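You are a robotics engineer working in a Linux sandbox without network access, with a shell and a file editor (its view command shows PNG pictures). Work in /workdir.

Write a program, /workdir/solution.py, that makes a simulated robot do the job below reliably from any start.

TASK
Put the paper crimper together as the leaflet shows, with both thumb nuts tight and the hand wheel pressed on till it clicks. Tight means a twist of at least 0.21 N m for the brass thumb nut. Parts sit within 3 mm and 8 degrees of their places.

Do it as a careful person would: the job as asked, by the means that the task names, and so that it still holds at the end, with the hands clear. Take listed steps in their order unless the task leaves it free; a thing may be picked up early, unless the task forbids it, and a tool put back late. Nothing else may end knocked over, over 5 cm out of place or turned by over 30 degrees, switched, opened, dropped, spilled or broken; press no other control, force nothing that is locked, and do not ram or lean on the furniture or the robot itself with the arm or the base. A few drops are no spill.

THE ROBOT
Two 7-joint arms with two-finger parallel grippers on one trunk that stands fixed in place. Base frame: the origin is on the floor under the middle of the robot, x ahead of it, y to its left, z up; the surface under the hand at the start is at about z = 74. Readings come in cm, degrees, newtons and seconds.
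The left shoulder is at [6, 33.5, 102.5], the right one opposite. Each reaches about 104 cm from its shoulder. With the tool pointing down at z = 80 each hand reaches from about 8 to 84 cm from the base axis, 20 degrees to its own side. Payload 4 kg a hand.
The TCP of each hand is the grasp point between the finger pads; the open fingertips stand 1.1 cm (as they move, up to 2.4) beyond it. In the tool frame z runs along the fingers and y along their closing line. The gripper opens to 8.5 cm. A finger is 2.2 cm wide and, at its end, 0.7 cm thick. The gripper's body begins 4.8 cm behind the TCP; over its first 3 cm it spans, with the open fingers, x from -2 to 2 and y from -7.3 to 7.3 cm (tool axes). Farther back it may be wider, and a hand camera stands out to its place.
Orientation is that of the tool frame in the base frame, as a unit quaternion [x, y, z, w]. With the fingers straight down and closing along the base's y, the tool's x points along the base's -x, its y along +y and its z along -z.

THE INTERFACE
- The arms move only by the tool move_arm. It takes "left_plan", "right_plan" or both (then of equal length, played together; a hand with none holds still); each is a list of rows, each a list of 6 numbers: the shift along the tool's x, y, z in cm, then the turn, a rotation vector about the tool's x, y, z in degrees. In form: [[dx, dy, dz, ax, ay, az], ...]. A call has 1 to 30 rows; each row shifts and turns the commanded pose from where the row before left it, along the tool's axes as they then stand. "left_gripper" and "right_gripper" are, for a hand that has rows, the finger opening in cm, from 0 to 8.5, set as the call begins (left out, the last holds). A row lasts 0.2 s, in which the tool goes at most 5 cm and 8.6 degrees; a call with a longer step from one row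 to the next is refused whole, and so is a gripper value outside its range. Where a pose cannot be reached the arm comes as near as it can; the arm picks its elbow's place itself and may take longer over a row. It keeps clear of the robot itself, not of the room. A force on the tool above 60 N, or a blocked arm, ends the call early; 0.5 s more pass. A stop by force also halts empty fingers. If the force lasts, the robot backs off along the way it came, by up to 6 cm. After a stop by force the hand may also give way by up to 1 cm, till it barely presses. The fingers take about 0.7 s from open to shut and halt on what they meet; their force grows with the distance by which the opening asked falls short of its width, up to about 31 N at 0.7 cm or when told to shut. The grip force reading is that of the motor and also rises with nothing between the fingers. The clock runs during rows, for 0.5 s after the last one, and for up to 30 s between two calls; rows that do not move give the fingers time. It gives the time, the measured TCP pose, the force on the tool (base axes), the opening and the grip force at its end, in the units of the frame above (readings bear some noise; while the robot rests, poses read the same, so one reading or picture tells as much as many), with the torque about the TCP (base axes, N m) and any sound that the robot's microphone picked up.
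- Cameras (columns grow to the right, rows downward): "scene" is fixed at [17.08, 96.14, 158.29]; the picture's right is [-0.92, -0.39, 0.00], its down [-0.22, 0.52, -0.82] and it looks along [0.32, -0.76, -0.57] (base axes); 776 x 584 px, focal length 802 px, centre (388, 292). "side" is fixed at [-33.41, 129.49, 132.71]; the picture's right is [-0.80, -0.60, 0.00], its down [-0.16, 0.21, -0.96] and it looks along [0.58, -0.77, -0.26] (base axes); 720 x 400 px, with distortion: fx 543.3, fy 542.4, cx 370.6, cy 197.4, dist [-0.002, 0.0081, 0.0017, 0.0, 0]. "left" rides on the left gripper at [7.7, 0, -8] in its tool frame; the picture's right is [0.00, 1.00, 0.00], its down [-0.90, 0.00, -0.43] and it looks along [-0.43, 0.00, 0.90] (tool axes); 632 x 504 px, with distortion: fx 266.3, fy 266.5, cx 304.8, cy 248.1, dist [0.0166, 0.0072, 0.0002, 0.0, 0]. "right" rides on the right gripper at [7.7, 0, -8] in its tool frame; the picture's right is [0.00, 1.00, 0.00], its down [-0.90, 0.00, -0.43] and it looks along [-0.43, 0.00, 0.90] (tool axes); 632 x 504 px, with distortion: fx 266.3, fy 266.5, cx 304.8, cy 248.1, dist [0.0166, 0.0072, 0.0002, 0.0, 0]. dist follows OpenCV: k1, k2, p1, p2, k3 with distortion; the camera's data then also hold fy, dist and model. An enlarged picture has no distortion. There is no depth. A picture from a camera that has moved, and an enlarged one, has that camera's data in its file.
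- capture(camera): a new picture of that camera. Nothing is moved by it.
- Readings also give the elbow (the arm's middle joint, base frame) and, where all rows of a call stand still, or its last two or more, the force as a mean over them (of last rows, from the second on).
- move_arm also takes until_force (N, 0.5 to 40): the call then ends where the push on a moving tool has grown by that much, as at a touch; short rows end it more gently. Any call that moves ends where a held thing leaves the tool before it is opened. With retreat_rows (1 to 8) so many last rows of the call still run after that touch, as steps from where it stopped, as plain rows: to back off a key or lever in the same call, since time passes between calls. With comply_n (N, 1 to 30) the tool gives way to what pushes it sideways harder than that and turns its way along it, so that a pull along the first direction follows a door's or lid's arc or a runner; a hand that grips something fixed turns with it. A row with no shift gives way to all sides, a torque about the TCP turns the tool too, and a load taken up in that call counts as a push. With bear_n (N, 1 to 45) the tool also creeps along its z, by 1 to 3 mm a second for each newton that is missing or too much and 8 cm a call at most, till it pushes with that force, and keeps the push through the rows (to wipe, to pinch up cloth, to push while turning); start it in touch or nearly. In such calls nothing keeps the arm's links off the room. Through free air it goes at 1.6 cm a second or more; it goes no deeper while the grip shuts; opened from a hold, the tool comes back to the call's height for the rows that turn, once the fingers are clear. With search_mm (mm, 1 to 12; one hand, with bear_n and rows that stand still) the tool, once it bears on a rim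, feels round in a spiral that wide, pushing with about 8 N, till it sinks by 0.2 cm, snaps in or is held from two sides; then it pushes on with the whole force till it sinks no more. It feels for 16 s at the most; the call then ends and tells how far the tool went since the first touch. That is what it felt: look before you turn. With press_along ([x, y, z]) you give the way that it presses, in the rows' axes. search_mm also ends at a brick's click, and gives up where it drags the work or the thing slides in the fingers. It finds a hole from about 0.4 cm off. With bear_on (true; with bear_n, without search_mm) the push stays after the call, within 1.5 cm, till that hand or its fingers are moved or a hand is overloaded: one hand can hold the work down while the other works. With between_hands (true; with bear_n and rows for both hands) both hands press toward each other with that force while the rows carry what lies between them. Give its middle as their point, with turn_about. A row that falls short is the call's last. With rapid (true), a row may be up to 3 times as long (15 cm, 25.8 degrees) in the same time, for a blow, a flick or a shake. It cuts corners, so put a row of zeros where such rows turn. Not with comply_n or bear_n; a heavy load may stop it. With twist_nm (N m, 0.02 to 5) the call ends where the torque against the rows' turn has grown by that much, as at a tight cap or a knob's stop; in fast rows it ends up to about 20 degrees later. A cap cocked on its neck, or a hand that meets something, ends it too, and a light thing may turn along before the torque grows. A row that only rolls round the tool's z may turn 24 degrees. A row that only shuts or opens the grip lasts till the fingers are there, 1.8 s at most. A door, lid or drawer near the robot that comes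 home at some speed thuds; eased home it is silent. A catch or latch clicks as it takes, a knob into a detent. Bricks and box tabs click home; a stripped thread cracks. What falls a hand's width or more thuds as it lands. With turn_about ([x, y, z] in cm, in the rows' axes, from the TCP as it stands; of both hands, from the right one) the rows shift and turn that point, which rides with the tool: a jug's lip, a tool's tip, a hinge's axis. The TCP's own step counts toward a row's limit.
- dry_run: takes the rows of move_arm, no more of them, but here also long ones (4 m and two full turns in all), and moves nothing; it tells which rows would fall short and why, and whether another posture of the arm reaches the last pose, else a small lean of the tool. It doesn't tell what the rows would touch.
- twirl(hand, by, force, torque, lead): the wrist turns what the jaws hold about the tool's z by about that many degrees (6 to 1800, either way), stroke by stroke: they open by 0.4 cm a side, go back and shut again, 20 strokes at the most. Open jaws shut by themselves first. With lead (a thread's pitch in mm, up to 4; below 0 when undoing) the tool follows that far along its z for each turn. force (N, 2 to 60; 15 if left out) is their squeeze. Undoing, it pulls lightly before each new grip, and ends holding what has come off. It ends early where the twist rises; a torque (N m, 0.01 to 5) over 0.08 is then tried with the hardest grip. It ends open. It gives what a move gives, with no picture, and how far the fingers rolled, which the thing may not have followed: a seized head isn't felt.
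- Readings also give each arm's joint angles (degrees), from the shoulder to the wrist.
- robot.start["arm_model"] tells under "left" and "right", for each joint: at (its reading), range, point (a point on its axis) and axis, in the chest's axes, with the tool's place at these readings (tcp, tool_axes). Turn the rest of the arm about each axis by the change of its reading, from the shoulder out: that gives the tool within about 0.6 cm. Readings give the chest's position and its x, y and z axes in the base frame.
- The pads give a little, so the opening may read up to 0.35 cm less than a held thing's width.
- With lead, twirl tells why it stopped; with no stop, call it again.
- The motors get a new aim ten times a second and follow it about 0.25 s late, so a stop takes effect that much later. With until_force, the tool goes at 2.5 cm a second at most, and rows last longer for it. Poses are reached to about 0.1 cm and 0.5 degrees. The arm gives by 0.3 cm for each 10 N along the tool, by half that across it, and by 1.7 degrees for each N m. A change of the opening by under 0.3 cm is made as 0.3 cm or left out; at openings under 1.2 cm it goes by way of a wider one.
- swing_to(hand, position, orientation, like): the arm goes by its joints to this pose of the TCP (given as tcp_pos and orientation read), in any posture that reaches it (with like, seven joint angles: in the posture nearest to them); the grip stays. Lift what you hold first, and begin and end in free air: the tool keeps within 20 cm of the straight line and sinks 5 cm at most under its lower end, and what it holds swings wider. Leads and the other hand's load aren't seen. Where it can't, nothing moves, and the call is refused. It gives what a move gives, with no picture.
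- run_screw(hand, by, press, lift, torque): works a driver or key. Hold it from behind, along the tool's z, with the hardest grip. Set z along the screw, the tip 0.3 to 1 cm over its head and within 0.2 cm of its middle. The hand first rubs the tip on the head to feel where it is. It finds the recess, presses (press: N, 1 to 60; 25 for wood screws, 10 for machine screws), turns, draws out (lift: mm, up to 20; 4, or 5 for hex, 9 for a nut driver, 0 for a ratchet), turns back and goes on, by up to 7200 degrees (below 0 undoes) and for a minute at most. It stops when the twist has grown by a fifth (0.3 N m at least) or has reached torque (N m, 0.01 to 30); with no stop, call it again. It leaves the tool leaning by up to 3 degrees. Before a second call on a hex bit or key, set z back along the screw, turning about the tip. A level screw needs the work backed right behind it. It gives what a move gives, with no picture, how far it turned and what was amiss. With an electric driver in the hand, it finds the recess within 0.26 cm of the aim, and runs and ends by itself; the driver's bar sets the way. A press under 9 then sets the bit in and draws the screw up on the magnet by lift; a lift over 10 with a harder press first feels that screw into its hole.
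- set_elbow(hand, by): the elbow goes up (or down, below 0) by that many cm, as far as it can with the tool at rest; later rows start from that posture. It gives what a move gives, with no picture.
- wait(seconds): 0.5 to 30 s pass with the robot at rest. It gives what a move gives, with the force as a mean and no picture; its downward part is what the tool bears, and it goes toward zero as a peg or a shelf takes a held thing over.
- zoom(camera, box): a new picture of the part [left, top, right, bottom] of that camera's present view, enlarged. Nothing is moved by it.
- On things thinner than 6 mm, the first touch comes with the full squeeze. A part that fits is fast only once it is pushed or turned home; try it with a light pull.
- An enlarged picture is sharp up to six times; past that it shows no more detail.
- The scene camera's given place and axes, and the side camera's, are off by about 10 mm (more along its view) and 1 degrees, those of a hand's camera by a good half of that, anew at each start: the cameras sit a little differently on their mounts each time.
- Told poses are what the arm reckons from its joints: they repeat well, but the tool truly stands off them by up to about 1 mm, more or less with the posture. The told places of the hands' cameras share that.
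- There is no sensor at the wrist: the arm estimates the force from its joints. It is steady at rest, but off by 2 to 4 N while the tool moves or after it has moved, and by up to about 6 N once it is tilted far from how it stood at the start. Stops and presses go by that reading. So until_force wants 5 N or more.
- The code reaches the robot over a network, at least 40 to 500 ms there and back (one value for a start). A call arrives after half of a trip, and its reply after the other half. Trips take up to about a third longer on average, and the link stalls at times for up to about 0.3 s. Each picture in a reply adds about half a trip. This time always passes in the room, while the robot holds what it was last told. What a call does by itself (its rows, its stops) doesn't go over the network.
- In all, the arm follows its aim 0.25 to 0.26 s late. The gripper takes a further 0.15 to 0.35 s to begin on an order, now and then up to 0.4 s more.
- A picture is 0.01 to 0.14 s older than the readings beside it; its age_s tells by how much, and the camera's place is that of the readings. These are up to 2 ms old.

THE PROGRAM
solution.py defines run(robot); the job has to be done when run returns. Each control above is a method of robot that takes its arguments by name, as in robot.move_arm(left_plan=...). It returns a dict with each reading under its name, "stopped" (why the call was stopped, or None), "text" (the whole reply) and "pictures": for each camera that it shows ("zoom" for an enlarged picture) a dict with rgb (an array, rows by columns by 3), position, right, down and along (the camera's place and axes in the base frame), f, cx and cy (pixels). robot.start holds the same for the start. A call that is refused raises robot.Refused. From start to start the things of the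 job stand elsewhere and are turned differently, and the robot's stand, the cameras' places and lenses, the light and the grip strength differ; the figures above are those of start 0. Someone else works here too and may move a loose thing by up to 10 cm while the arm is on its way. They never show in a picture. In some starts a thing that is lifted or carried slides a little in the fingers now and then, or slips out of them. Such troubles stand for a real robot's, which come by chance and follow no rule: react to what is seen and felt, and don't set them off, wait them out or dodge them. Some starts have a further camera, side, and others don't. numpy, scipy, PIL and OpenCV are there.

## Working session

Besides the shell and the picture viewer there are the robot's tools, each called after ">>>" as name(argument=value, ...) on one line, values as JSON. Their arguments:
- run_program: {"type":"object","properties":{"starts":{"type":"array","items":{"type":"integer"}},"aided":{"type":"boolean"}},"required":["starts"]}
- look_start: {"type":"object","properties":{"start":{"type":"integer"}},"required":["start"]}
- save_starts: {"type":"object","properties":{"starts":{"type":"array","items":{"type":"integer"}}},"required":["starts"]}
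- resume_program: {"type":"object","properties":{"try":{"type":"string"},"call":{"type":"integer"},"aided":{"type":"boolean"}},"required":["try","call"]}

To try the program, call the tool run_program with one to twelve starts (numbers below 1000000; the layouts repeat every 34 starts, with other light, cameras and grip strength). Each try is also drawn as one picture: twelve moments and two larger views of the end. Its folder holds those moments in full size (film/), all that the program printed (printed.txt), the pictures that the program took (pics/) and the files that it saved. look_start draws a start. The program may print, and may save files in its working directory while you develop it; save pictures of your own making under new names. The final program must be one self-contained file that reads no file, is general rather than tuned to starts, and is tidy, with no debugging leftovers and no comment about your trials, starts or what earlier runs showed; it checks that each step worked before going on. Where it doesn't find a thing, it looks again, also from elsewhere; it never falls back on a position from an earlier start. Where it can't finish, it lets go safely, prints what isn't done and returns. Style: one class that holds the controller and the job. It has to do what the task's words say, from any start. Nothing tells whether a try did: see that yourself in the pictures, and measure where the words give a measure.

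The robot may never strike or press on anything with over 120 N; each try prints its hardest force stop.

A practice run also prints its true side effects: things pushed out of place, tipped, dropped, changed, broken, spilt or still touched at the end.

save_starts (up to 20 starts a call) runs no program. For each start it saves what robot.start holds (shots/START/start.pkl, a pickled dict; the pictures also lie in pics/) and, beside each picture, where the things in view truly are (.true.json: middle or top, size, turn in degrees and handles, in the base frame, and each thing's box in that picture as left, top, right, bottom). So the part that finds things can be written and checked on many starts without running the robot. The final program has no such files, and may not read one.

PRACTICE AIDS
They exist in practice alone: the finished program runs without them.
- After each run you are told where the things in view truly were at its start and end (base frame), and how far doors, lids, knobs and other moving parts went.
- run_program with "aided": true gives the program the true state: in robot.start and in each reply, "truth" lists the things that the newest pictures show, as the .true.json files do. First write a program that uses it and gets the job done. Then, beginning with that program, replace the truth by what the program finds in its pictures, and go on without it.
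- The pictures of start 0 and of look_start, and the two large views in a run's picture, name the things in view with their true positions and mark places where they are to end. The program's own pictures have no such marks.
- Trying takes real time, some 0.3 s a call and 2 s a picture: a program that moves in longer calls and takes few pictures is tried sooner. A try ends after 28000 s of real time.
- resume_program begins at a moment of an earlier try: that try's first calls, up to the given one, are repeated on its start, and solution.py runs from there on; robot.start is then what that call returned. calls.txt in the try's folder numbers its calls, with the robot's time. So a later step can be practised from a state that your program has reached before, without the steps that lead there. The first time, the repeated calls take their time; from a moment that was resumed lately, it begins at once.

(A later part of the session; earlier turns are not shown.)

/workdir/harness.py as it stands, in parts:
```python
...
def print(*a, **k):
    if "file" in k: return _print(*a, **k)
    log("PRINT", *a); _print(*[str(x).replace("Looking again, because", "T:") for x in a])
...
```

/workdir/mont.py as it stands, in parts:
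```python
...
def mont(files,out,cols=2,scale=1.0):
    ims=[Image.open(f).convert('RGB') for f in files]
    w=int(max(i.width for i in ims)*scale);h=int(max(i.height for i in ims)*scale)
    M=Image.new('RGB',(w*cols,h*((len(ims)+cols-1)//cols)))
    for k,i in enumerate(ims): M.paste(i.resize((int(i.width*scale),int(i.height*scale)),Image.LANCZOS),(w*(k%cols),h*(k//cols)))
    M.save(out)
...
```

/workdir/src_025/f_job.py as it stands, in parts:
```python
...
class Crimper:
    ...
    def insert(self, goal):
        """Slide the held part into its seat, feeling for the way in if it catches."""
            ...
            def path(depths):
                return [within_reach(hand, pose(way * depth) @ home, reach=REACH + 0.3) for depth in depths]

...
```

View /workdir/runs/027_start188/film.png

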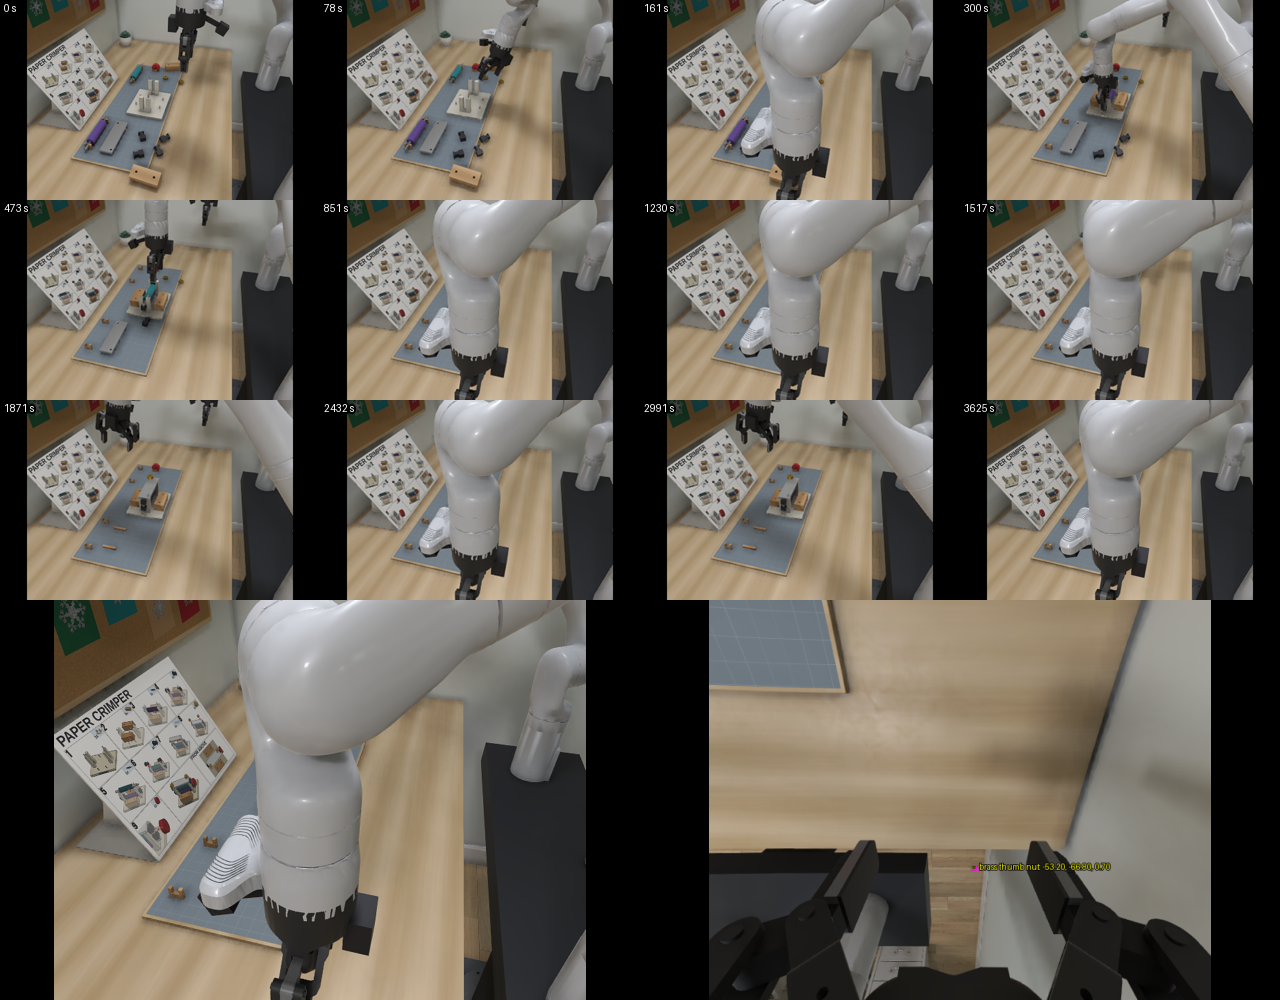

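```bash
cd /workdir/runs/027_start188 && ls pics | sed -n 1,400p | grep png | tr '\n' ' ' | cut -c1-1800; echo; cat ../../mont.py; cat printed.txt
```

```text
000_left.png 000_right.png 000_scene.png 000_side.png 005_zoom.png 007_zoom.png 010_zoom.png 013_zoom.png 016_zoom.png 020_zoom.png 023_zoom.png 026_zoom.png 029_zoom.png 031_zoom.png 035_zoom.png 044_zoom.png 045_zoom.png 048_zoom.png 049_zoom.png 053_zoom.png 055_zoom.png 059_zoom.png 061_zoom.png 064_zoom.png 072_zoom.png 077_zoom.png 080_zoom.png 084_zoom.png 092_zoom.png 097_zoom.png 1002_zoom.png 1004_zoom.png 1008_zoom.png 100_zoom.png 1011_zoom.png 1012_zoom.png 1014_zoom.png 1016_zoom.png 1019_zoom.png 1022_zoom.png 1025_zoom.png 1027_zoom.png 1030_zoom.png 1032_zoom.png 1035_zoom.png 1037_zoom.png 1041_zoom.png 1043_zoom.png 1046_zoom.png 1049_zoom.png 104_zoom.png 1052_zoom.png 1054_zoom.png 1056_zoom.png 1059_zoom.png 1061_zoom.png 1064_zoom.png 1066_zoom.png 1069_zoom.png 1071_zoom.png 1074_zoom.png 1076_zoom.png 1079_zoom.png 1081_zoom.png 1084_zoom.png 1086_zoom.png 1088_zoom.png 1091_zoom.png 1093_zoom.png 1096_zoom.png 1098_zoom.png 1101_zoom.png 1103_zoom.png 1106_zoom.png 1109_zoom.png 1112_zoom.png 1114_zoom.png 1117_zoom.png 1119_zoom.png 1121_zoom.png 1124_zoom.png 1126_zoom.png 1129_zoom.png 112_zoom.png 1132_zoom.png 1135_zoom.png 1137_zoom.png 1140_zoom.png 1142_zoom.png 1145_zoom.png 1147_zoom.png 1150_zoom.png 1152_zoom.png 1155_zoom.png 1158_zoom.png 1160_zoom.png 1163_zoom.png 1165_zoom.png 1168_zoom.png 1172_zoom.png 1174_zoom.png 1177_zoom.png 117_zoom.png 1180_zoom.png 1181_zoom.png 1183_zoom.png 1185_zoom.png 1188_zoom.png 1191_zoom.png 1194_zoom.png 1196_zoom.png 1199_zoom.png 1201_zoom.png 1204_zoom.png 1206_zoom.png 1210_zoom.png 1212_zoom.png 1215_zoom.png 1217_zoom.png 121_zoom.png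 1220_zoom.png 1222_zoom.png 1225_zoom.png 1228_zoom.png 1230_zoom.png 1233_zoom.png 1235_zoom.png 1238_zoom.png 123_zoom.png 1240_zoom.png 1243_zoom.png 

import sys
from PIL import Image
def mont(files,out,cols=2,scale=1.0):
    ims=[Image.open(f).convert('RGB') for f in files]
    w=int(max(i.width for i in ims)*scale);h=int(max(i.height for i in ims)*scale)
    M=Image.new('RGB',(w*cols,h*((len(ims)+cols-1)//cols)))
    for k,i in enumerate(ims): M.paste(i.resize((int(i.width*scale),int(i.height*scale)),Image.LANCZOS),(w*(k%cols),h*(k//cols)))
    M.save(out)
if __name__=='__main__':
    mont(sys.argv[4:],sys.argv[1],int(sys.argv[2]),float(sys.argv[3]))
Looking again, because the wood has left the fingers
Looking again, because the bearing has left the fingers
Looking again, because the nut has left the fingers
Looking again, because no left thumb nut is found within reach
Looking again, because no left thumb nut is found within reach
Looking again, because no left thumb nut is found within reach
Looking again, because no left thumb nut is found within reach
Looking again, because no left thumb nut is found within reach
Looking again, because no left thumb nut is found within reach
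Not fitted: left thumb nut, hand wheel
```

```bash
cd /workdir/runs/027_start188 && for n in 242 250 251 253 255; do python3 -c "
import json;d=json.load(open('pics/${n}_zoom.json'));print($n,{k:d[k] for k in ('position','along')})"; done; python3 ../../mont.py /workdir/v/m188.png 3 0.66 pics/242_zoom.png pics/250_zoom.png pics/251_zoom.png pics/253_zoom.png pics/255_zoom.png pics/258_zoom.png
```

```text
250 {'position': [62.87, -19.51, 90.3], 'along': [-0.2956, -0.3158, -0.9016]}Traceback (most recent call last):
  File "<string>", line 2, in <module>
    import json;d=json.load(open('pics/242_zoom.json'));print(242,{k:d[k] for k in ('position','along')})
                            ~~~~^^^^^^^^^^^^^^^^^^^^^^
FileNotFoundError: [Errno 2] No such file or directory: 'pics/242_zoom.json'
Traceback (most recent call last):
  File "<string>", line 2, in <module>
    import json;d=json.load(open('pics/251_zoom.json'));print(251,{k:d[k] for k in ('position','along')})
                            ~~~~^^^^^^^^^^^^^^^^^^^^^^
FileNotFoundError: [Errno 2] No such file or directory: 'pics/251_zoom.json'
Traceback (most recent call last):
  File "<string>", line 2, in <module>
    import json;d=json.load(open('pics/253_zoom.json'));print(253,{k:d[k] for k in ('position','along')})
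                            ~~~~^^^^^^^^^^^^^^^^^^^^^^
FileNotFoundError: [Errno 2] No such file or directory: 'pics/253_zoom.json'
Traceback (most recent call last):
  File "<string>", line 2, in <module>
    import json;d=json.load(open('pics/255_zoom.json'));print(255,{k:d[k] for k in ('position','along')})
                            ~~~~^^^^^^^^^^^^^^^^^^^^^^
FileNotFoundError: [Errno 2] No such file or directory: 'pics/255_zoom.json'
Traceback (most recent call last):
  File "/workdir/runs/027_start188/../../mont.py", line 10, in <module>
    mont(sys.argv[4:],sys.argv[1],int(sys.argv[2]),float(sys.argv[3]))
    ~~~~^^^^^^^^^^^^^^^^^^^^^^^^^^^^^^^^^^^^^^^^^^^^^^^^^^^^^^^^^^^^^^
  File "/workdir/runs/027_start188/../../mont.py", line 4, in mont
    ims=[Image.open(f).convert('RGB') for f in files]
         ~~~~~~~~~~^^^
FileNotFoundError: [Errno 2] No such file or directory: 'pics/242_zoom.png'
```

View /workdir/v/m188.png

```text
The path /workdir/v/m188.png does not exist. Please provide a valid path.
```

```bash
cd /workdir/runs/027_start188 && python3 - <<'E'
import glob,json,re
fs=sorted(glob.glob('pics/*_zoom.json'),key=lambda f:int(re.findall(r'\d+',f)[0]))
sel=[f for f in fs if 210<=int(re.findall(r'\d+',f)[0])<=265]
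for f in sel:
    d=json.load(open(f));print(f,d['position'],d['along'])
E
```

```text
pics/212_zoom.json [62.06, -14.59, 105.87] [-0.359, 0.2291, -0.9048]
pics/216_zoom.json [61.2, 8.31, 106.62] [-0.4337, 0.0005, -0.9011]
pics/219_zoom.json [58.26, 21.97, 89.36] [-0.0397, -0.5434, -0.8386]
pics/225_zoom.json [59.58, 16.28, 94.81] [0.0006, -0.5466, -0.8374]
pics/229_zoom.json [59.56, 16.14, 91.96] [0.0008, -0.5487, -0.8361]
pics/232_zoom.json [59.48, 16.76, 96.39] [0.0062, -0.5487, -0.8361]
pics/234_zoom.json [66.28, 29.1, 90.68] [0.024, -0.3962, -0.9178]
pics/240_zoom.json [59.62, -9.53, 96.7] [-0.0003, 0.4311, -0.9023]
pics/244_zoom.json [59.59, -9.21, 94.27] [-0.0005, 0.4339, -0.901]
pics/247_zoom.json [59.56, -9.25, 98.52] [0.0004, 0.4337, -0.901]
pics/250_zoom.json [62.87, -19.51, 90.3] [-0.2956, -0.3158, -0.9016]
pics/257_zoom.json [67.81, -4.6, 97.59] [-0.3717, -0.2188, -0.9022]
pics/261_zoom.json [67.65, -4.52, 96.5] [-0.3726, -0.2157, -0.9026]
pics/263_zoom.json [67.65, -4.51, 96.5] [-0.373, -0.2161, -0.9023]
```

```bash
cd /workdir/runs/027_start188 && python3 - <<'E'
import glob,json,re
fs=sorted(glob.glob('pics/*_zoom.json'),key=lambda f:int(re.findall(r'\d+',f)[0]))
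z=[l.split()[0] for l in open('calls.txt') if 'zoom' in l]
print(len(fs),len(z))
for f,c in zip(fs,z):
    if 220<=int(c)<=262:
        d=json.load(open(f));print(c,f,d['position'],d['along'])
sel=[f.replace('.json','.png') for f,c in zip(fs,z) if int(c) in (242,250,251,253,255,258)]
import sys; sys.path.insert(0,'/workdir')
from mont import mont
mont(sel,'/workdir/v/m188.png',3,0.66)
E
```

```text
479 479
220 pics/257_zoom.json [67.81, -4.6, 97.59] [-0.3717, -0.2188, -0.9022]
224 pics/261_zoom.json [67.65, -4.52, 96.5] [-0.3726, -0.2157, -0.9026]
226 pics/263_zoom.json [67.65, -4.51, 96.5] [-0.373, -0.2161, -0.9023]
230 pics/268_zoom.json [54.39, -12.03, 95.73] [0.3766, 0.21, -0.9023]
233 pics/272_zoom.json [54.37, -12.08, 95.75] [0.3744, 0.213, -0.9025]
236 pics/276_zoom.json [68.85, -7.9, 95.69] [-0.4359, -0.0232, -0.8997]
239 pics/279_zoom.json [68.87, -7.91, 100.2] [-0.4353, -0.0231, -0.9]
242 pics/282_zoom.json [51.4, -25.82, 91.77] [-0.0834, 0.0593, -0.9947]
250 pics/290_zoom.json [53.93, -3.06, 103.29] [-0.0762, 0.2291, -0.9704]
251 pics/291_zoom.json [53.93, -3.08, 103.28] [-0.0763, 0.2292, -0.9704]
253 pics/293_zoom.json [62.02, 11.26, 105.93] [-0.3575, -0.2356, -0.9038]
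255 pics/295_zoom.json [47.9, -1.77, 106.5] [0.0504, 0.0004, -0.9987]
258 pics/299_zoom.json [62.09, -14.64, 105.78] [-0.3652, 0.2311, -0.9019]
261 pics/302_zoom.json [50.48, -22.39, 106.64] [-0.3817, -0.0626, -0.9222]
```

View /workdir/v/m188.png

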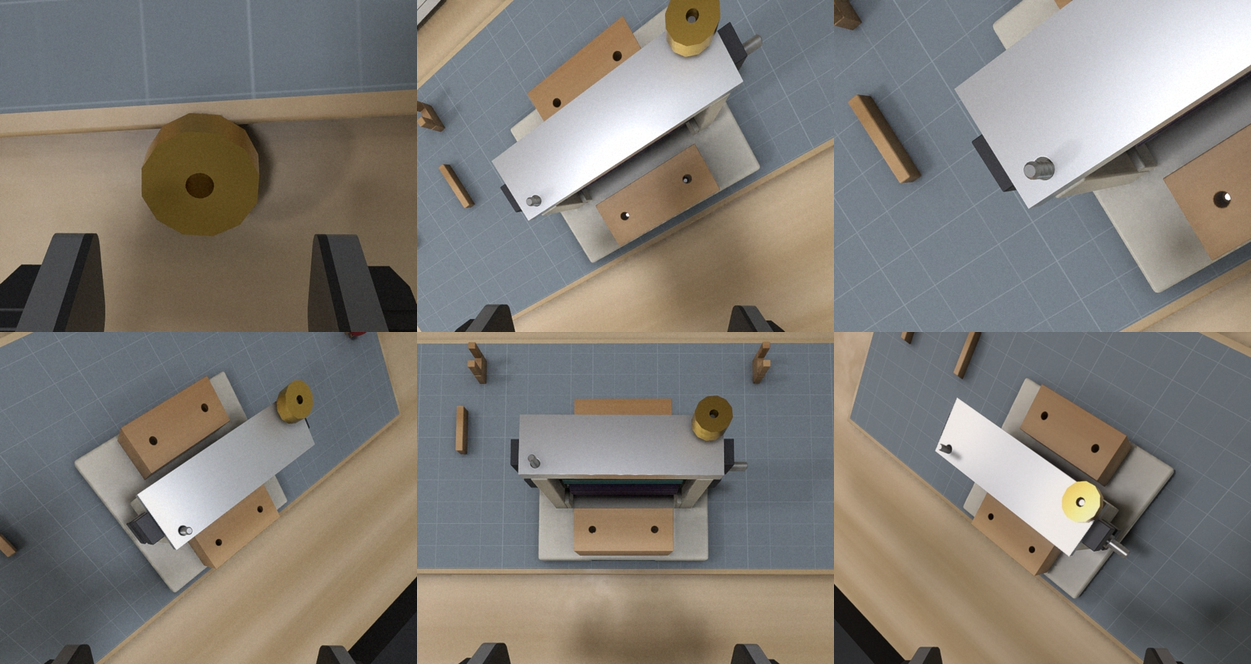

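>>> run_program(starts=[20,21,22,23,24,25,26,27,28,29,30,31])

```text
start 20: the program ran to its end; ended at 961 s after 278 calls; force stops 0; side effects: none; picture: runs/028_start20/film.png
truly, at the start (base frame, cm): wooden feed block middle [56.0, 16.6, 76.6], turned 140.0 degrees; wooden feed block middle [58.0, -17.9, 76.6], turned -54.0 degrees; purple crimping roller middle [78.8, 22.0, 76.7], turned -5.0 degrees; teal crimping roller middle [78.8, -25.1, 76.7], turned 0.0 degrees; bearing block middle [64.6, 19.8, 75.9], turned 30.0 degrees; bearing block middle [73.2, 34.0, 75.9], turned 112.0 degrees; bearing block middle [65.7, 37.4, 75.1], turned 31.0 degrees; bearing block middle [58.1, 35.1, 75.7], turned 103.0 degrees; crimper bridge middle [71.5, 22.0, 76.3], turned -90.0 degrees; brass thumb nut middle [64.1, -29.3, 75.6], turned 70.0 degrees; brass thumb nut middle [53.6, -30.6, 74.7], turned -15.0 degrees; red hand wheel middle [70.0, -32.4, 77.1], turned 0.0 degrees; crimper frame middle [64.5, -1.5, 80.4], turned -90.0 degrees; crimper project board middle [69.0, -1.5, 75.7], turned -90.0 degrees
truly, at the end (base frame, cm): wooden feed block middle [59.1, -1.6, 78.0], turned 90.0 degrees; wooden feed block middle [70.0, -1.5, 78.0], turned 90.0 degrees; purple crimping roller middle [64.5, -1.6, 78.3], turned 179.0 degrees; teal crimping roller middle [64.5, -2.5, 81.4], turned 179.0 degrees; bearing block middle [64.5, 5.9, 79.8], turned 90.0 degrees; bearing block middle [64.5, -8.9, 79.8], turned -90.0 degrees; bearing block middle [64.5, -8.9, 82.9], turned -90.0 degrees; bearing block middle [64.5, 5.8, 82.9], turned 90.0 degrees; crimper bridge middle [64.5, -1.6, 84.4], turned -90.0 degrees; brass thumb nut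 middle [66.0, -8.2, 85.6], turned 13.0 degrees; brass thumb nut middle [63.0, 5.2, 85.6], turned -12.0 degrees; red hand wheel middle [64.5, -11.8, 81.4], turned 0.0 degrees
The crimper is put together.

start 21: the program ran to its end; ended at 964 s after 280 calls; force stops 0; side effects: none; picture: runs/028_start21/film.png
truly, at the start (base frame, cm): wooden feed block middle [61.2, 31.3, 76.4], turned 37.0 degrees; wooden feed block middle [53.5, -34.1, 76.2], turned 88.0 degrees; purple crimping roller middle [78.8, 17.0, 76.7], turned -4.0 degrees; teal crimping roller middle [78.8, -30.1, 76.7], turned 1.0 degrees; bearing block middle [64.8, 12.5, 75.9], turned -109.0 degrees; bearing block middle [62.1, 19.4, 75.9], turned 69.0 degrees; bearing block middle [52.6, 21.2, 75.1], turned -93.0 degrees; bearing block middle [85.3, 19.9, 75.1], turned 98.0 degrees; crimper bridge middle [71.5, 17.0, 76.3], turned -90.0 degrees; brass thumb nut middle [63.6, -37.1, 75.6], turned 39.0 degrees; brass thumb nut middle [61.9, -27.7, 75.6], turned -169.0 degrees; red hand wheel middle [70.0, -37.4, 77.1], turned 0.0 degrees
truly, at the end (base frame, cm): wooden feed block middle [59.1, -6.5, 78.0], turned -90.0 degrees; wooden feed block middle [70.1, -6.6, 78.0], turned -90.0 degrees; purple crimping roller middle [64.5, -6.5, 78.3], turned 180.0 degrees; teal crimping roller middle [64.6, -7.7, 81.4], turned 179.0 degrees; bearing block middle [64.6, -13.8, 79.8], turned -90.0 degrees; bearing block middle [64.6, 0.9, 79.8], turned 90.0 degrees; bearing block middle [64.6, -13.9, 82.9], turned -90.0 degrees; bearing block middle [64.6, 0.9, 82.9], turned 90.0 degrees; crimper bridge middle [64.5, -6.4, 84.4], turned -90.0 degrees; brass thumb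 nut middle [63.0, 0.2, 85.6], turned -12.0 degrees; brass thumb nut middle [66.0, -13.2, 85.6], turned 137.0 degrees; red hand wheel middle [64.6, -16.9, 81.4], turned 0.0 degrees
The crimper is put together.

start 22: the program ran to its end; ended at 974 s after 290 calls; force stops 0; side effects: none; picture: runs/028_start22/film.png
truly, at the start (base frame, cm): wooden feed block middle [58.5, 21.5, 76.6], turned -90.0 degrees; wooden feed block middle [52.8, -12.2, 76.3], turned -171.0 degrees; purple crimping roller middle [78.8, 27.0, 76.7], turned -4.0 degrees; teal crimping roller middle [78.8, -20.1, 76.7], turned 0.0 degrees; bearing block middle [53.6, 32.5, 75.5], turned -141.0 degrees; bearing block middle [64.2, 40.3, 75.6], turned -56.0 degrees; bearing block middle [64.8, 25.7, 75.9], turned 90.0 degrees; bearing block middle [53.3, 16.8, 75.0], turned -110.0 degrees; crimper bridge middle [71.5, 27.0, 76.3], turned -90.0 degrees; brass thumb nut middle [65.5, -33.3, 75.2], turned -35.0 degrees; brass thumb nut middle [55.5, -18.8, 75.6], turned 159.0 degrees; red hand wheel middle [70.0, -27.4, 77.1], turned 0.0 degrees; crimper frame middle [64.5, 3.5, 80.4], turned -90.0 degrees; crimper project board middle [69.0, 3.5, 75.7], turned -90.0 degrees
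truly, at the end (base frame, cm): wooden feed block middle [59.0, 3.5, 78.0], turned 90.0 degrees; wooden feed block middle [70.1, 3.6, 78.0], turned -90.0 degrees; purple crimping roller middle [64.6, 3.5, 78.3], turned 0.0 degrees; teal crimping roller middle [64.6, 2.5, 81.4], turned 0.0 degrees; bearing block middle [64.6, -3.9, 82.9], turned -90.0 degrees; bearing block middle [64.6, 10.9, 82.9], turned 90.0 degrees; bearing block middle [64.6, 10.9, 79.8], turned 90.0 degrees; bearing block middle [64.6, -3.9, 79.8], turned -90.0 degrees; crimper bridge middle [64.6, 3.6, 84.4], turned 90.0 degrees; brass thumb nut middle [63.0, 10.2, 85.6], turned 38.0 degrees; brass thumb nut middle [66.1, -3.2, 85.6], turned 103.0 degrees; red hand wheel middle [64.6, -6.7, 81.4], turned 0.0 degrees
Looking again, because the bridge has left the fingers
The crimper is put together.

start 23: the program ran to its end; ended at 1055 s after 316 calls; force stops 0; side effects: none; picture: runs/028_start23/film.png
truly, at the start (base frame, cm): wooden feed block middle [43.8, 22.3, 76.4], turned 49.0 degrees; wooden feed block middle [46.8, -25.7, 76.6], turned 102.0 degrees; purple crimping roller middle [68.8, 27.0, 76.7], turned -3.0 degrees; teal crimping roller middle [68.8, -20.1, 76.7], turned 3.0 degrees; bearing block middle [50.5, 31.1, 75.9], turned -80.0 degrees; bearing block middle [48.6, 37.4, 75.9], turned -83.0 degrees; bearing block middle [54.5, 41.9, 75.1], turned 169.0 degrees; bearing block middle [54.8, 22.4, 75.9], turned -176.0 degrees; crimper bridge middle [61.5, 27.0, 76.3], turned -90.0 degrees; brass thumb nut middle [74.2, -20.0, 74.9], turned 93.0 degrees; brass thumb nut middle [62.0, -22.1, 75.6], turned 42.0 degrees; red hand wheel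 middle [60.0, -27.4, 77.1], turned 0.0 degrees; crimper frame middle [54.5, 3.5, 80.4], turned -90.0 degrees; crimper project board middle [59.0, 3.5, 75.7], turned -90.0 degrees
truly, at the end (base frame, cm): wooden feed block middle [49.1, 3.5, 78.0], turned 90.0 degrees; wooden feed block middle [60.0, 3.5, 78.0], turned 90.0 degrees; purple crimping roller middle [54.5, 3.5, 78.3], turned 178.0 degrees; teal crimping roller middle [54.5, 2.5, 81.4], turned 178.0 degrees; bearing block middle [54.5, -3.9, 79.8], turned -90.0 degrees; bearing block middle [54.5, -3.9, 82.9], turned -90.0 degrees; bearing block middle [54.5, 10.8, 82.9], turned 90.0 degrees; bearing block middle [54.6, 10.9, 79.8], turned 90.0 degrees; crimper bridge middle [54.5, 3.5, 84.4], turned 90.0 degrees; brass thumb nut middle [53.0, 10.2, 85.6], turned 78.0 degrees; brass thumb nut middle [56.0, -3.2, 85.6], turned 15.0 degrees; red hand wheel middle [54.5, -6.7, 81.4], turned 0.0 degrees
Looking again, because the wood has left the fingers
The crimper is put together.

start 24: the program ran to its end; ended at 968 s after 261 calls; force stops 0; side effects: none; picture: runs/028_start24/film.png
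truly, at the start (base frame, cm): wooden feed block middle [47.9, 19.7, 76.3], turned -67.0 degrees; wooden feed block middle [52.6, -20.3, 76.6], turned -27.0 degrees; purple crimping roller middle [73.8, 27.0, 76.7], turned -2.0 degrees; teal crimping roller middle [73.8, -20.1, 76.7], turned 3.0 degrees; bearing block middle [48.1, 29.7, 75.0], turned -112.0 degrees; bearing block middle [54.2, 39.6, 75.9], turned -121.0 degrees; bearing block middle [59.8, 25.7, 75.9], turned 90.0 degrees; bearing block middle [59.8, 17.3, 75.9], turned -90.0 degrees; crimper bridge middle [66.5, 27.0, 76.3], turned -90.0 degrees; brass thumb nut middle [48.1, -2.8, 74.7], turned 99.0 degrees; brass thumb nut middle [52.3, -28.5, 75.6], turned -70.0 degrees; red hand wheel middle [65.0, -27.4, 77.1], turned 0.0 degrees; crimper frame middle [59.5, 3.5, 80.4], turned -90.0 degrees; crimper project board middle [64.0, 3.5, 75.7], turned -90.0 degrees
truly, at the end (base frame, cm): wooden feed block middle [65.1, 3.5, 78.0], turned -90.0 degrees; wooden feed block middle [54.0, 3.6, 78.0], turned 90.0 degrees; purple crimping roller middle [59.6, 3.5, 78.3], turned 0.0 degrees; teal crimping roller middle [59.5, 2.6, 81.4], turned 0.0 degrees; bearing block middle [59.5, -3.8, 82.9], turned -90.0 degrees; bearing block middle [59.5, -3.8, 79.8], turned -90.0 degrees; bearing block middle [59.6, 11.0, 79.8], turned 90.0 degrees; bearing block middle [59.6, 10.9, 82.9], turned 90.0 degrees; crimper bridge middle [59.6, 3.5, 84.4], turned 90.0 degrees; brass thumb nut middle [58.0, 10.2, 85.6], turned -161.0 degrees; brass thumb nut middle [61.1, -3.2, 85.6], turned -45.0 degrees; red hand wheel middle [59.5, -6.6, 81.4], turned 0.0 degrees
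The crimper is put together.

start 25: the program ran to its end; ended at 919 s after 278 calls; force stops 0; side effects: none; picture: runs/028_start25/film.png
truly, at the start (base frame, cm): wooden feed block middle [52.2, 25.7, 76.6], turned 6.0 degrees; wooden feed block middle [52.8, -12.1, 76.6], turned 38.0 degrees; purple crimping roller middle [73.8, 27.0, 76.7], turned -7.0 degrees; teal crimping roller middle [73.8, -20.1, 76.7], turned -2.0 degrees; bearing block middle [48.4, 38.3, 75.0], turned -101.0 degrees; bearing block middle [67.3, 38.2, 75.9], turned -17.0 degrees; bearing block middle [53.3, 35.8, 75.9], turned 18.0 degrees; bearing block middle [60.4, 31.0, 75.9], turned -77.0 degrees; crimper bridge middle [66.5, 27.0, 76.3], turned -90.0 degrees; brass thumb nut middle [69.4, -20.3, 75.6], turned -5.0 degrees; brass thumb nut middle [80.0, -20.8, 74.7], turned -158.0 degrees; red hand wheel middle [65.0, -27.4, 77.1], turned 0.0 degrees; crimper frame middle [59.5, 3.5, 80.4], turned -90.0 degrees; crimper project board middle [64.0, 3.5, 75.7], turned -90.0 degrees
truly, at the end (base frame, cm): wooden feed block middle [65.1, 3.5, 78.0], turned -90.0 degrees; wooden feed block middle [54.1, 3.5, 78.0], turned 90.0 degrees; purple crimping roller middle [59.5, 3.5, 78.3], turned 1.0 degrees; teal crimping roller middle [59.5, 2.4, 81.4], turned 1.0 degrees; bearing block middle [59.5, 10.9, 82.9], turned 90.0 degrees; bearing block middle [59.5, -3.9, 82.9], turned -90.0 degrees; bearing block middle [59.5, 10.9, 79.8], turned 90.0 degrees; bearing block middle [59.6, -3.9, 79.8], turned -90.0 degrees; crimper bridge middle [59.6, 3.5, 84.4], turned 90.0 degrees; brass thumb nut middle [61.0, -3.2, 85.6], turned -47.0 degrees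; brass thumb nut middle [58.0, 10.2, 85.6], turned -42.0 degrees; red hand wheel middle [59.5, -6.8, 81.4], turned 0.0 degrees
The crimper is put together.

start 26: the program ran to its end; ended at 886 s after 252 calls; force stops 0; side effects: none; picture: runs/028_start26/film.png
truly, at the start (base frame, cm): wooden feed block middle [50.2, 18.0, 76.6], turned 92.0 degrees; wooden feed block middle [43.9, -22.1, 76.4], turned -132.0 degrees; purple crimping roller middle [68.8, 17.0, 76.7], turned -11.0 degrees; teal crimping roller middle [68.8, -30.1, 76.7], turned -6.0 degrees; bearing block middle [45.9, 25.6, 75.9], turned -176.0 degrees; bearing block middle [54.8, 23.3, 75.9], turned -90.0 degrees; bearing block middle [54.3, 28.6, 75.9], turned -137.0 degrees; bearing block middle [54.1, 10.4, 75.9], turned 176.0 degrees; crimper bridge middle [61.5, 17.0, 76.3], turned -90.0 degrees; brass thumb nut middle [74.9, -35.1, 74.7], turned 103.0 degrees; brass thumb nut middle [43.2, -36.7, 74.7], turned -84.0 degrees; red hand wheel middle [60.0, -37.4, 77.1], turned 0.0 degrees; crimper frame middle [54.5, -6.5, 80.4], turned -90.0 degrees; crimper project board middle [59.0, -6.5, 75.7], turned -90.0 degrees
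truly, at the end (base frame, cm): wooden feed block middle [60.0, -6.5, 78.0], turned 90.0 degrees; wooden feed block middle [49.0, -6.5, 78.0], turned -90.0 degrees; purple crimping roller middle [54.5, -6.5, 78.3], turned 1.0 degrees; teal crimping roller middle [54.5, -7.4, 81.4], turned 1.0 degrees; bearing block middle [54.5, 0.9, 79.8], turned 90.0 degrees; bearing block middle [54.5, 0.9, 82.9], turned 90.0 degrees; bearing block middle [54.6, -13.9, 79.8], turned -90.0 degrees; bearing block middle [54.6, -13.8, 82.9], turned -90.0 degrees; crimper bridge middle [54.6, -6.4, 84.4], turned 90.0 degrees; brass thumb nut middle [56.0, -13.2, 85.6], turned 105.0 degrees; brass thumb nut middle [53.0, 0.2, 85.6], turned -73.0 degrees; red hand wheel middle [54.6, -16.6, 81.4], turned 0.0 degrees
The crimper is put together.

start 27: the program ran to its end; ended at 954 s after 264 calls; force stops 0; side effects: none; picture: runs/028_start27/film.png
truly, at the start (base frame, cm): wooden feed block middle [61.6, 17.9, 76.6], turned 165.0 degrees; wooden feed block middle [59.1, -17.1, 76.6], turned -55.0 degrees; purple crimping roller middle [78.8, 27.0, 76.7], turned -2.0 degrees; teal crimping roller middle [78.8, -20.1, 76.7], turned 3.0 degrees; bearing block middle [57.8, 40.1, 75.7], turned 35.0 degrees; bearing block middle [70.7, 40.2, 75.6], turned 33.0 degrees; bearing block middle [54.1, 30.5, 75.6], turned 12.0 degrees; bearing block middle [63.6, 40.0, 75.7], turned 120.0 degrees; crimper bridge middle [71.5, 27.0, 76.3], turned -90.0 degrees; brass thumb nut middle [66.3, -33.3, 75.2], turned -88.0 degrees; brass thumb nut middle [57.8, -28.0, 75.6], turned -26.0 degrees; red hand wheel middle [70.0, -27.4, 77.1], turned 0.0 degrees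; crimper frame middle [64.5, 3.5, 80.4], turned -90.0 degrees; crimper project board middle [69.0, 3.5, 75.7], turned -90.0 degrees
truly, at the end (base frame, cm): wooden feed block middle [59.1, 3.4, 78.0], turned 90.0 degrees; wooden feed block middle [70.1, 3.5, 78.0], turned -90.0 degrees; purple crimping roller middle [64.6, 3.5, 78.3], turned 0.0 degrees; teal crimping roller middle [64.5, 2.5, 81.4], turned 0.0 degrees; bearing block middle [64.5, -3.9, 79.8], turned -90.0 degrees; bearing block middle [64.5, -3.9, 82.9], turned -90.0 degrees; bearing block middle [64.6, 10.9, 79.8], turned 90.0 degrees; bearing block middle [64.6, 10.8, 82.9], turned 90.0 degrees; crimper bridge middle [64.6, 3.5, 84.4], turned 90.0 degrees; brass thumb nut middle [63.0, 10.2, 85.6], turned 21.0 degrees; brass thumb nut middle [66.0, -3.2, 85.6], turned -45.0 degrees; red hand wheel middle [64.5, -6.7, 81.4], turned 0.0 degrees
The crimper is put together.

start 28: the program ran to its end; ended at 966 s after 271 calls; force stops 0; side effects: none; picture: runs/028_start28/film.png
truly, at the start (base frame, cm): wooden feed block middle [54.5, 29.4, 76.5], turned -62.0 degrees; wooden feed block middle [58.5, -12.0, 76.6], turned 22.0 degrees; purple crimping roller middle [78.8, 32.0, 76.7], turned -5.0 degrees; teal crimping roller middle [78.8, -15.1, 76.7], turned 1.0 degrees; bearing block middle [69.7, 45.9, 75.0], turned -175.0 degrees; bearing block middle [58.6, 46.3, 75.4], turned 151.0 degrees; bearing block middle [64.7, 45.8, 75.5], turned -102.0 degrees; bearing block middle [64.8, 26.6, 75.9], turned -4.0 degrees; crimper bridge middle [71.5, 32.0, 76.3], turned -90.0 degrees; brass thumb nut middle [55.5, -29.1, 74.7], turned 1.0 degrees;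 brass thumb nut middle [72.5, -14.6, 75.6], turned 50.0 degrees; red hand wheel middle [70.0, -22.4, 77.1], turned 0.0 degrees; crimper frame middle [64.5, 8.5, 80.4], turned -90.0 degrees; crimper project board middle [69.0, 8.5, 75.7], turned -90.0 degrees
truly, at the end (base frame, cm): wooden feed block middle [70.1, 8.5, 78.0], turned 90.0 degrees; wooden feed block middle [59.1, 8.6, 78.0], turned 90.0 degrees; purple crimping roller middle [64.5, 8.5, 78.3], turned 1.0 degrees; teal crimping roller middle [64.5, 7.6, 81.4], turned 0.0 degrees; bearing block middle [64.5, 1.2, 82.9], turned -90.0 degrees; bearing block middle [64.6, 16.0, 79.8], turned 90.0 degrees; bearing block middle [64.6, 16.0, 82.9], turned 90.0 degrees; bearing block middle [64.6, 1.2, 79.8], turned -90.0 degrees; crimper bridge middle [64.6, 8.5, 84.4], turned 90.0 degrees; brass thumb nut middle [66.1, 1.8, 85.6], turned -46.0 degrees; brass thumb nut middle [63.0, 15.2, 85.6], turned -130.0 degrees; red hand wheel middle [64.6, -1.6, 81.4], turned 0.0 degrees
The crimper is put together.

start 29: the program ran to its end; ended at 1001 s after 296 calls; force stops 0; side effects: none; picture: runs/028_start29/film.png
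truly, at the start (base frame, cm): wooden feed block middle [69.1, 30.7, 76.4], turned 172.0 degrees; wooden feed block middle [62.7, -20.9, 76.6], turned -177.0 degrees; purple crimping roller middle [83.8, 17.0, 76.7], turned -2.0 degrees; teal crimping roller middle [83.8, -30.1, 76.7], turned 3.0 degrees; bearing block middle [71.7, 21.8, 75.9], turned -91.0 degrees; bearing block middle [57.6, 29.0, 75.1], turned -92.0 degrees; bearing block middle [65.7, 7.1, 75.9], turned -9.0 degrees; bearing block middle [58.2, 11.8, 75.0], turned 81.0 degrees; crimper bridge middle [76.5, 17.0, 76.3], turned -90.0 degrees; brass thumb nut middle [68.1, -35.6, 75.6], turned 13.0 degrees; brass thumb nut middle [67.5, -41.1, 75.6], turned -34.0 degrees; red hand wheel middle [75.0, -37.4, 77.1], turned 0.0 degrees; crimper frame middle [69.5, -6.5, 80.4], turned -90.0 degrees
truly, at the end (base frame, cm): wooden feed block middle [75.0, -6.4, 78.0], turned 90.0 degrees; wooden feed block middle [64.0, -6.4, 78.0], turned -90.0 degrees; purple crimping roller middle [69.6, -6.5, 78.3], turned 180.0 degrees; teal crimping roller middle [69.5, -7.4, 81.4], turned 2.0 degrees; bearing block middle [69.5, 0.9, 82.9], turned 90.0 degrees; bearing block middle [69.5, -13.8, 82.9], turned -90.0 degrees; bearing block middle [69.6, 0.9, 79.8], turned 90.0 degrees; bearing block middle [69.5, -13.8, 79.8], turned -90.0 degrees; crimper bridge middle [69.6, -6.5, 84.4], turned -90.0 degrees; brass thumb nut middle [68.0, 0.2, 85.6], turned -19.0 degrees; brass thumb nut middle [71.0, -13.2, 85.6], turned 47.0 degrees; red hand wheel middle [69.5, -16.6, 81.4], turned 180.0 degrees
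The crimper is put together.

start 30: the program ran to its end; ended at 1177 s after 362 calls; force stops 0; side effects: none; picture: runs/028_start30/film.png
truly, at the start (base frame, cm): wooden feed block middle [52.2, 20.2, 76.6], turned 141.0 degrees; wooden feed block middle [43.2, -22.5, 76.4], turned 138.0 degrees; purple crimping roller middle [68.8, 22.0, 76.7], turned -5.0 degrees; teal crimping roller middle [68.8, -25.1, 76.7], turned 0.0 degrees; bearing block middle [49.9, 34.0, 75.9], turned 165.0 degrees; bearing block middle [43.6, 33.5, 75.5], turned -159.0 degrees; bearing block middle [75.0, 27.7, 75.1], turned 81.0 degrees; bearing block middle [60.0, 34.3, 75.9], turned 60.0 degrees; crimper bridge middle [61.5, 22.0, 76.3], turned -90.0 degrees; brass thumb nut middle [47.6, -30.1, 75.6], turned 104.0 degrees; brass thumb nut middle [66.3, -38.7, 74.9], turned 129.0 degrees; red hand wheel middle [60.0, -32.4, 77.1], turned 0.0 degrees; crimper frame middle [54.5, -1.5, 80.4], turned -90.0 degrees; crimper project board middle [59.0, -1.5, 75.7], turned -90.0 degrees
truly, at the end (base frame, cm): wooden feed block middle [60.1, -1.5, 78.0], turned 90.0 degrees; wooden feed block middle [49.1, -1.5, 78.0], turned 90.0 degrees; purple crimping roller middle [54.6, -1.6, 78.3], turned 0.0 degrees; teal crimping roller middle [54.5, -2.5, 81.4], turned 1.0 degrees; bearing block middle [54.6, -8.9, 79.8], turned -90.0 degrees; bearing block middle [54.5, 5.8, 82.9], turned 90.0 degrees; bearing block middle [54.6, -8.9, 82.9], turned -90.0 degrees; bearing block middle [54.6, 5.9, 79.8], turned 90.0 degrees; crimper bridge middle [54.6, -1.5, 84.4], turned 90.0 degrees; brass thumb nut middle [56.1, -8.2, 85.6], turned 134.0 degrees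; brass thumb nut middle [53.0, 5.2, 85.6], turned -160.0 degrees; red hand wheel middle [54.6, -11.8, 81.4], turned 0.0 degrees
Looking again, because the nut has left the fingers
Looking again, because the nut has left the fingers
The crimper is put together.

start 31: the program ran to its end; ended at 999 s after 282 calls; force stops 0; side effects: none; picture: runs/028_start31/film.png
truly, at the start (base frame, cm): wooden feed block middle [52.9, 27.8, 76.2], turned -92.0 degrees; wooden feed block middle [58.2, -30.4, 76.6], turned -17.0 degrees; purple crimping roller middle [78.8, 22.0, 76.7], turned -4.0 degrees; teal crimping roller middle [78.8, -25.1, 76.7], turned 1.0 degrees; bearing block middle [74.2, 34.3, 75.9], turned 35.0 degrees; bearing block middle [59.2, 14.9, 75.9], turned -60.0 degrees; bearing block middle [61.9, 27.4, 75.9], turned 156.0 degrees; bearing block middle [62.0, 36.1, 75.5], turned -73.0 degrees; crimper bridge middle [71.5, 22.0, 76.3], turned -90.0 degrees; brass thumb nut middle [55.8, -23.3, 75.6], turned 145.0 degrees; brass thumb nut middle [53.1, -13.7, 74.7], turned -79.0 degrees; red hand wheel middle [70.0, -32.4, 77.1], turned 0.0 degrees; crimper frame middle [64.5, -1.5, 80.4], turned -90.0 degrees; crimper project board middle [69.0, -1.5, 75.7], turned -90.0 degrees
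truly, at the end (base frame, cm): wooden feed block middle [70.0, -1.4, 78.0], turned -90.0 degrees; wooden feed block middle [59.1, -1.4, 78.0], turned 90.0 degrees; purple crimping roller middle [64.5, -1.5, 78.3], turned 178.0 degrees; teal crimping roller middle [64.6, -2.3, 81.4], turned 0.0 degrees; bearing block middle [64.5, -8.8, 82.9], turned -90.0 degrees; bearing block middle [64.5, -8.8, 79.8], turned -90.0 degrees; bearing block middle [64.6, 6.0, 79.8], turned 90.0 degrees; bearing block middle [64.6, 6.0, 82.9], turned 90.0 degrees; crimper bridge middle [64.6, -1.5, 84.4], turned -90.0 degrees; brass thumb nut middle [66.0, -8.2, 85.6], turned 106.0 degrees; brass thumb nut middle [63.0, 5.3, 85.6], turned -132.0 degrees; red hand wheel middle [64.6, -11.6, 81.4], turned 0.0 degrees
Looking again, because the teal has left the fingers
The crimper is put together.
```

```bash
cd /workdir && cp solution.py final_028.py && cmp solution.py runs/028_start31/solution.py && ls runs/028_start31/film && tail -3 runs/028_start31/calls.txt && python3 - <<'E'
import glob,re,sys
from mont import mont
sel=[]
for s in range(20,32):
    fs=sorted(glob.glob(f'runs/028_start{s}/pics/*_zoom.png'),key=lambda f:int(re.findall(r'(\d+)_zoom',f)[0]))
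    sel.append(fs[-1])
mont(sel,'v/end028.png',4,0.55)
E
python3 -c "
import json,glob
f=sorted(glob.glob('/workdir/shots/*/pics/*scene.true.json'))[0];print(f);print(open(f).read()[:900])"
```

```text
00_0s.png
01_30s.png
02_104s.png
03_127s.png
04_163s.png
05_214s.png
06_272s.png
07_340s.png
08_420s.png
09_500s.png
10_796s.png
11_999s.png
280 994.2 s move_arm
281 994.3 s zoom
282 998.6 s move_arm
/workdir/shots/0/pics/000_scene.true.json
{"time_s": 0.0, "things": [{"name": "wooden feed block", "centre": [58.5, 11.5, 76.6], "size": [9.6, 4.2, 3.4], "yaw": -90.0, "tilt": 0, "foot_top_z": [74.9, 78.3], "box": [332, 376, 383, 438]}, {"name": "wooden feed block", "centre": [58.9, -31.3, 76.6], "size": [9.6, 4.2, 3.4], "yaw": 105.0, "tilt": 0, "foot_top_z": [74.9, 78.3], "box": [439, 256, 461, 291]}, {"name": "purple crimping roller", "centre": [78.8, 17.0, 76.7], "size": [3.0, 3.0, 18.0], "yaw": -4.0, "tilt": 90, "foot_top_z": [75.2, 78.2], "box": [189, 357, 258, 432]}, {"name": "teal crimping roller", "centre": [78.8, -30.1, 76.7], "size": [3.0, 3.0, 20.2], "yaw": 0.0, "tilt": 90, "foot_top_z": [75.2, 78.2], "box": [329, 228, 375, 279]}, {"name": "bearing block", "centre": [57.3, 31.1, 75.4], "size": [3.7, 2.2, 1.9], "yaw": 81.0, "tilt": 17, "foot_top_z": [74.0, 76.9], "box": [290, 486, 321, 521]}, {"name": "bearing block", 
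```

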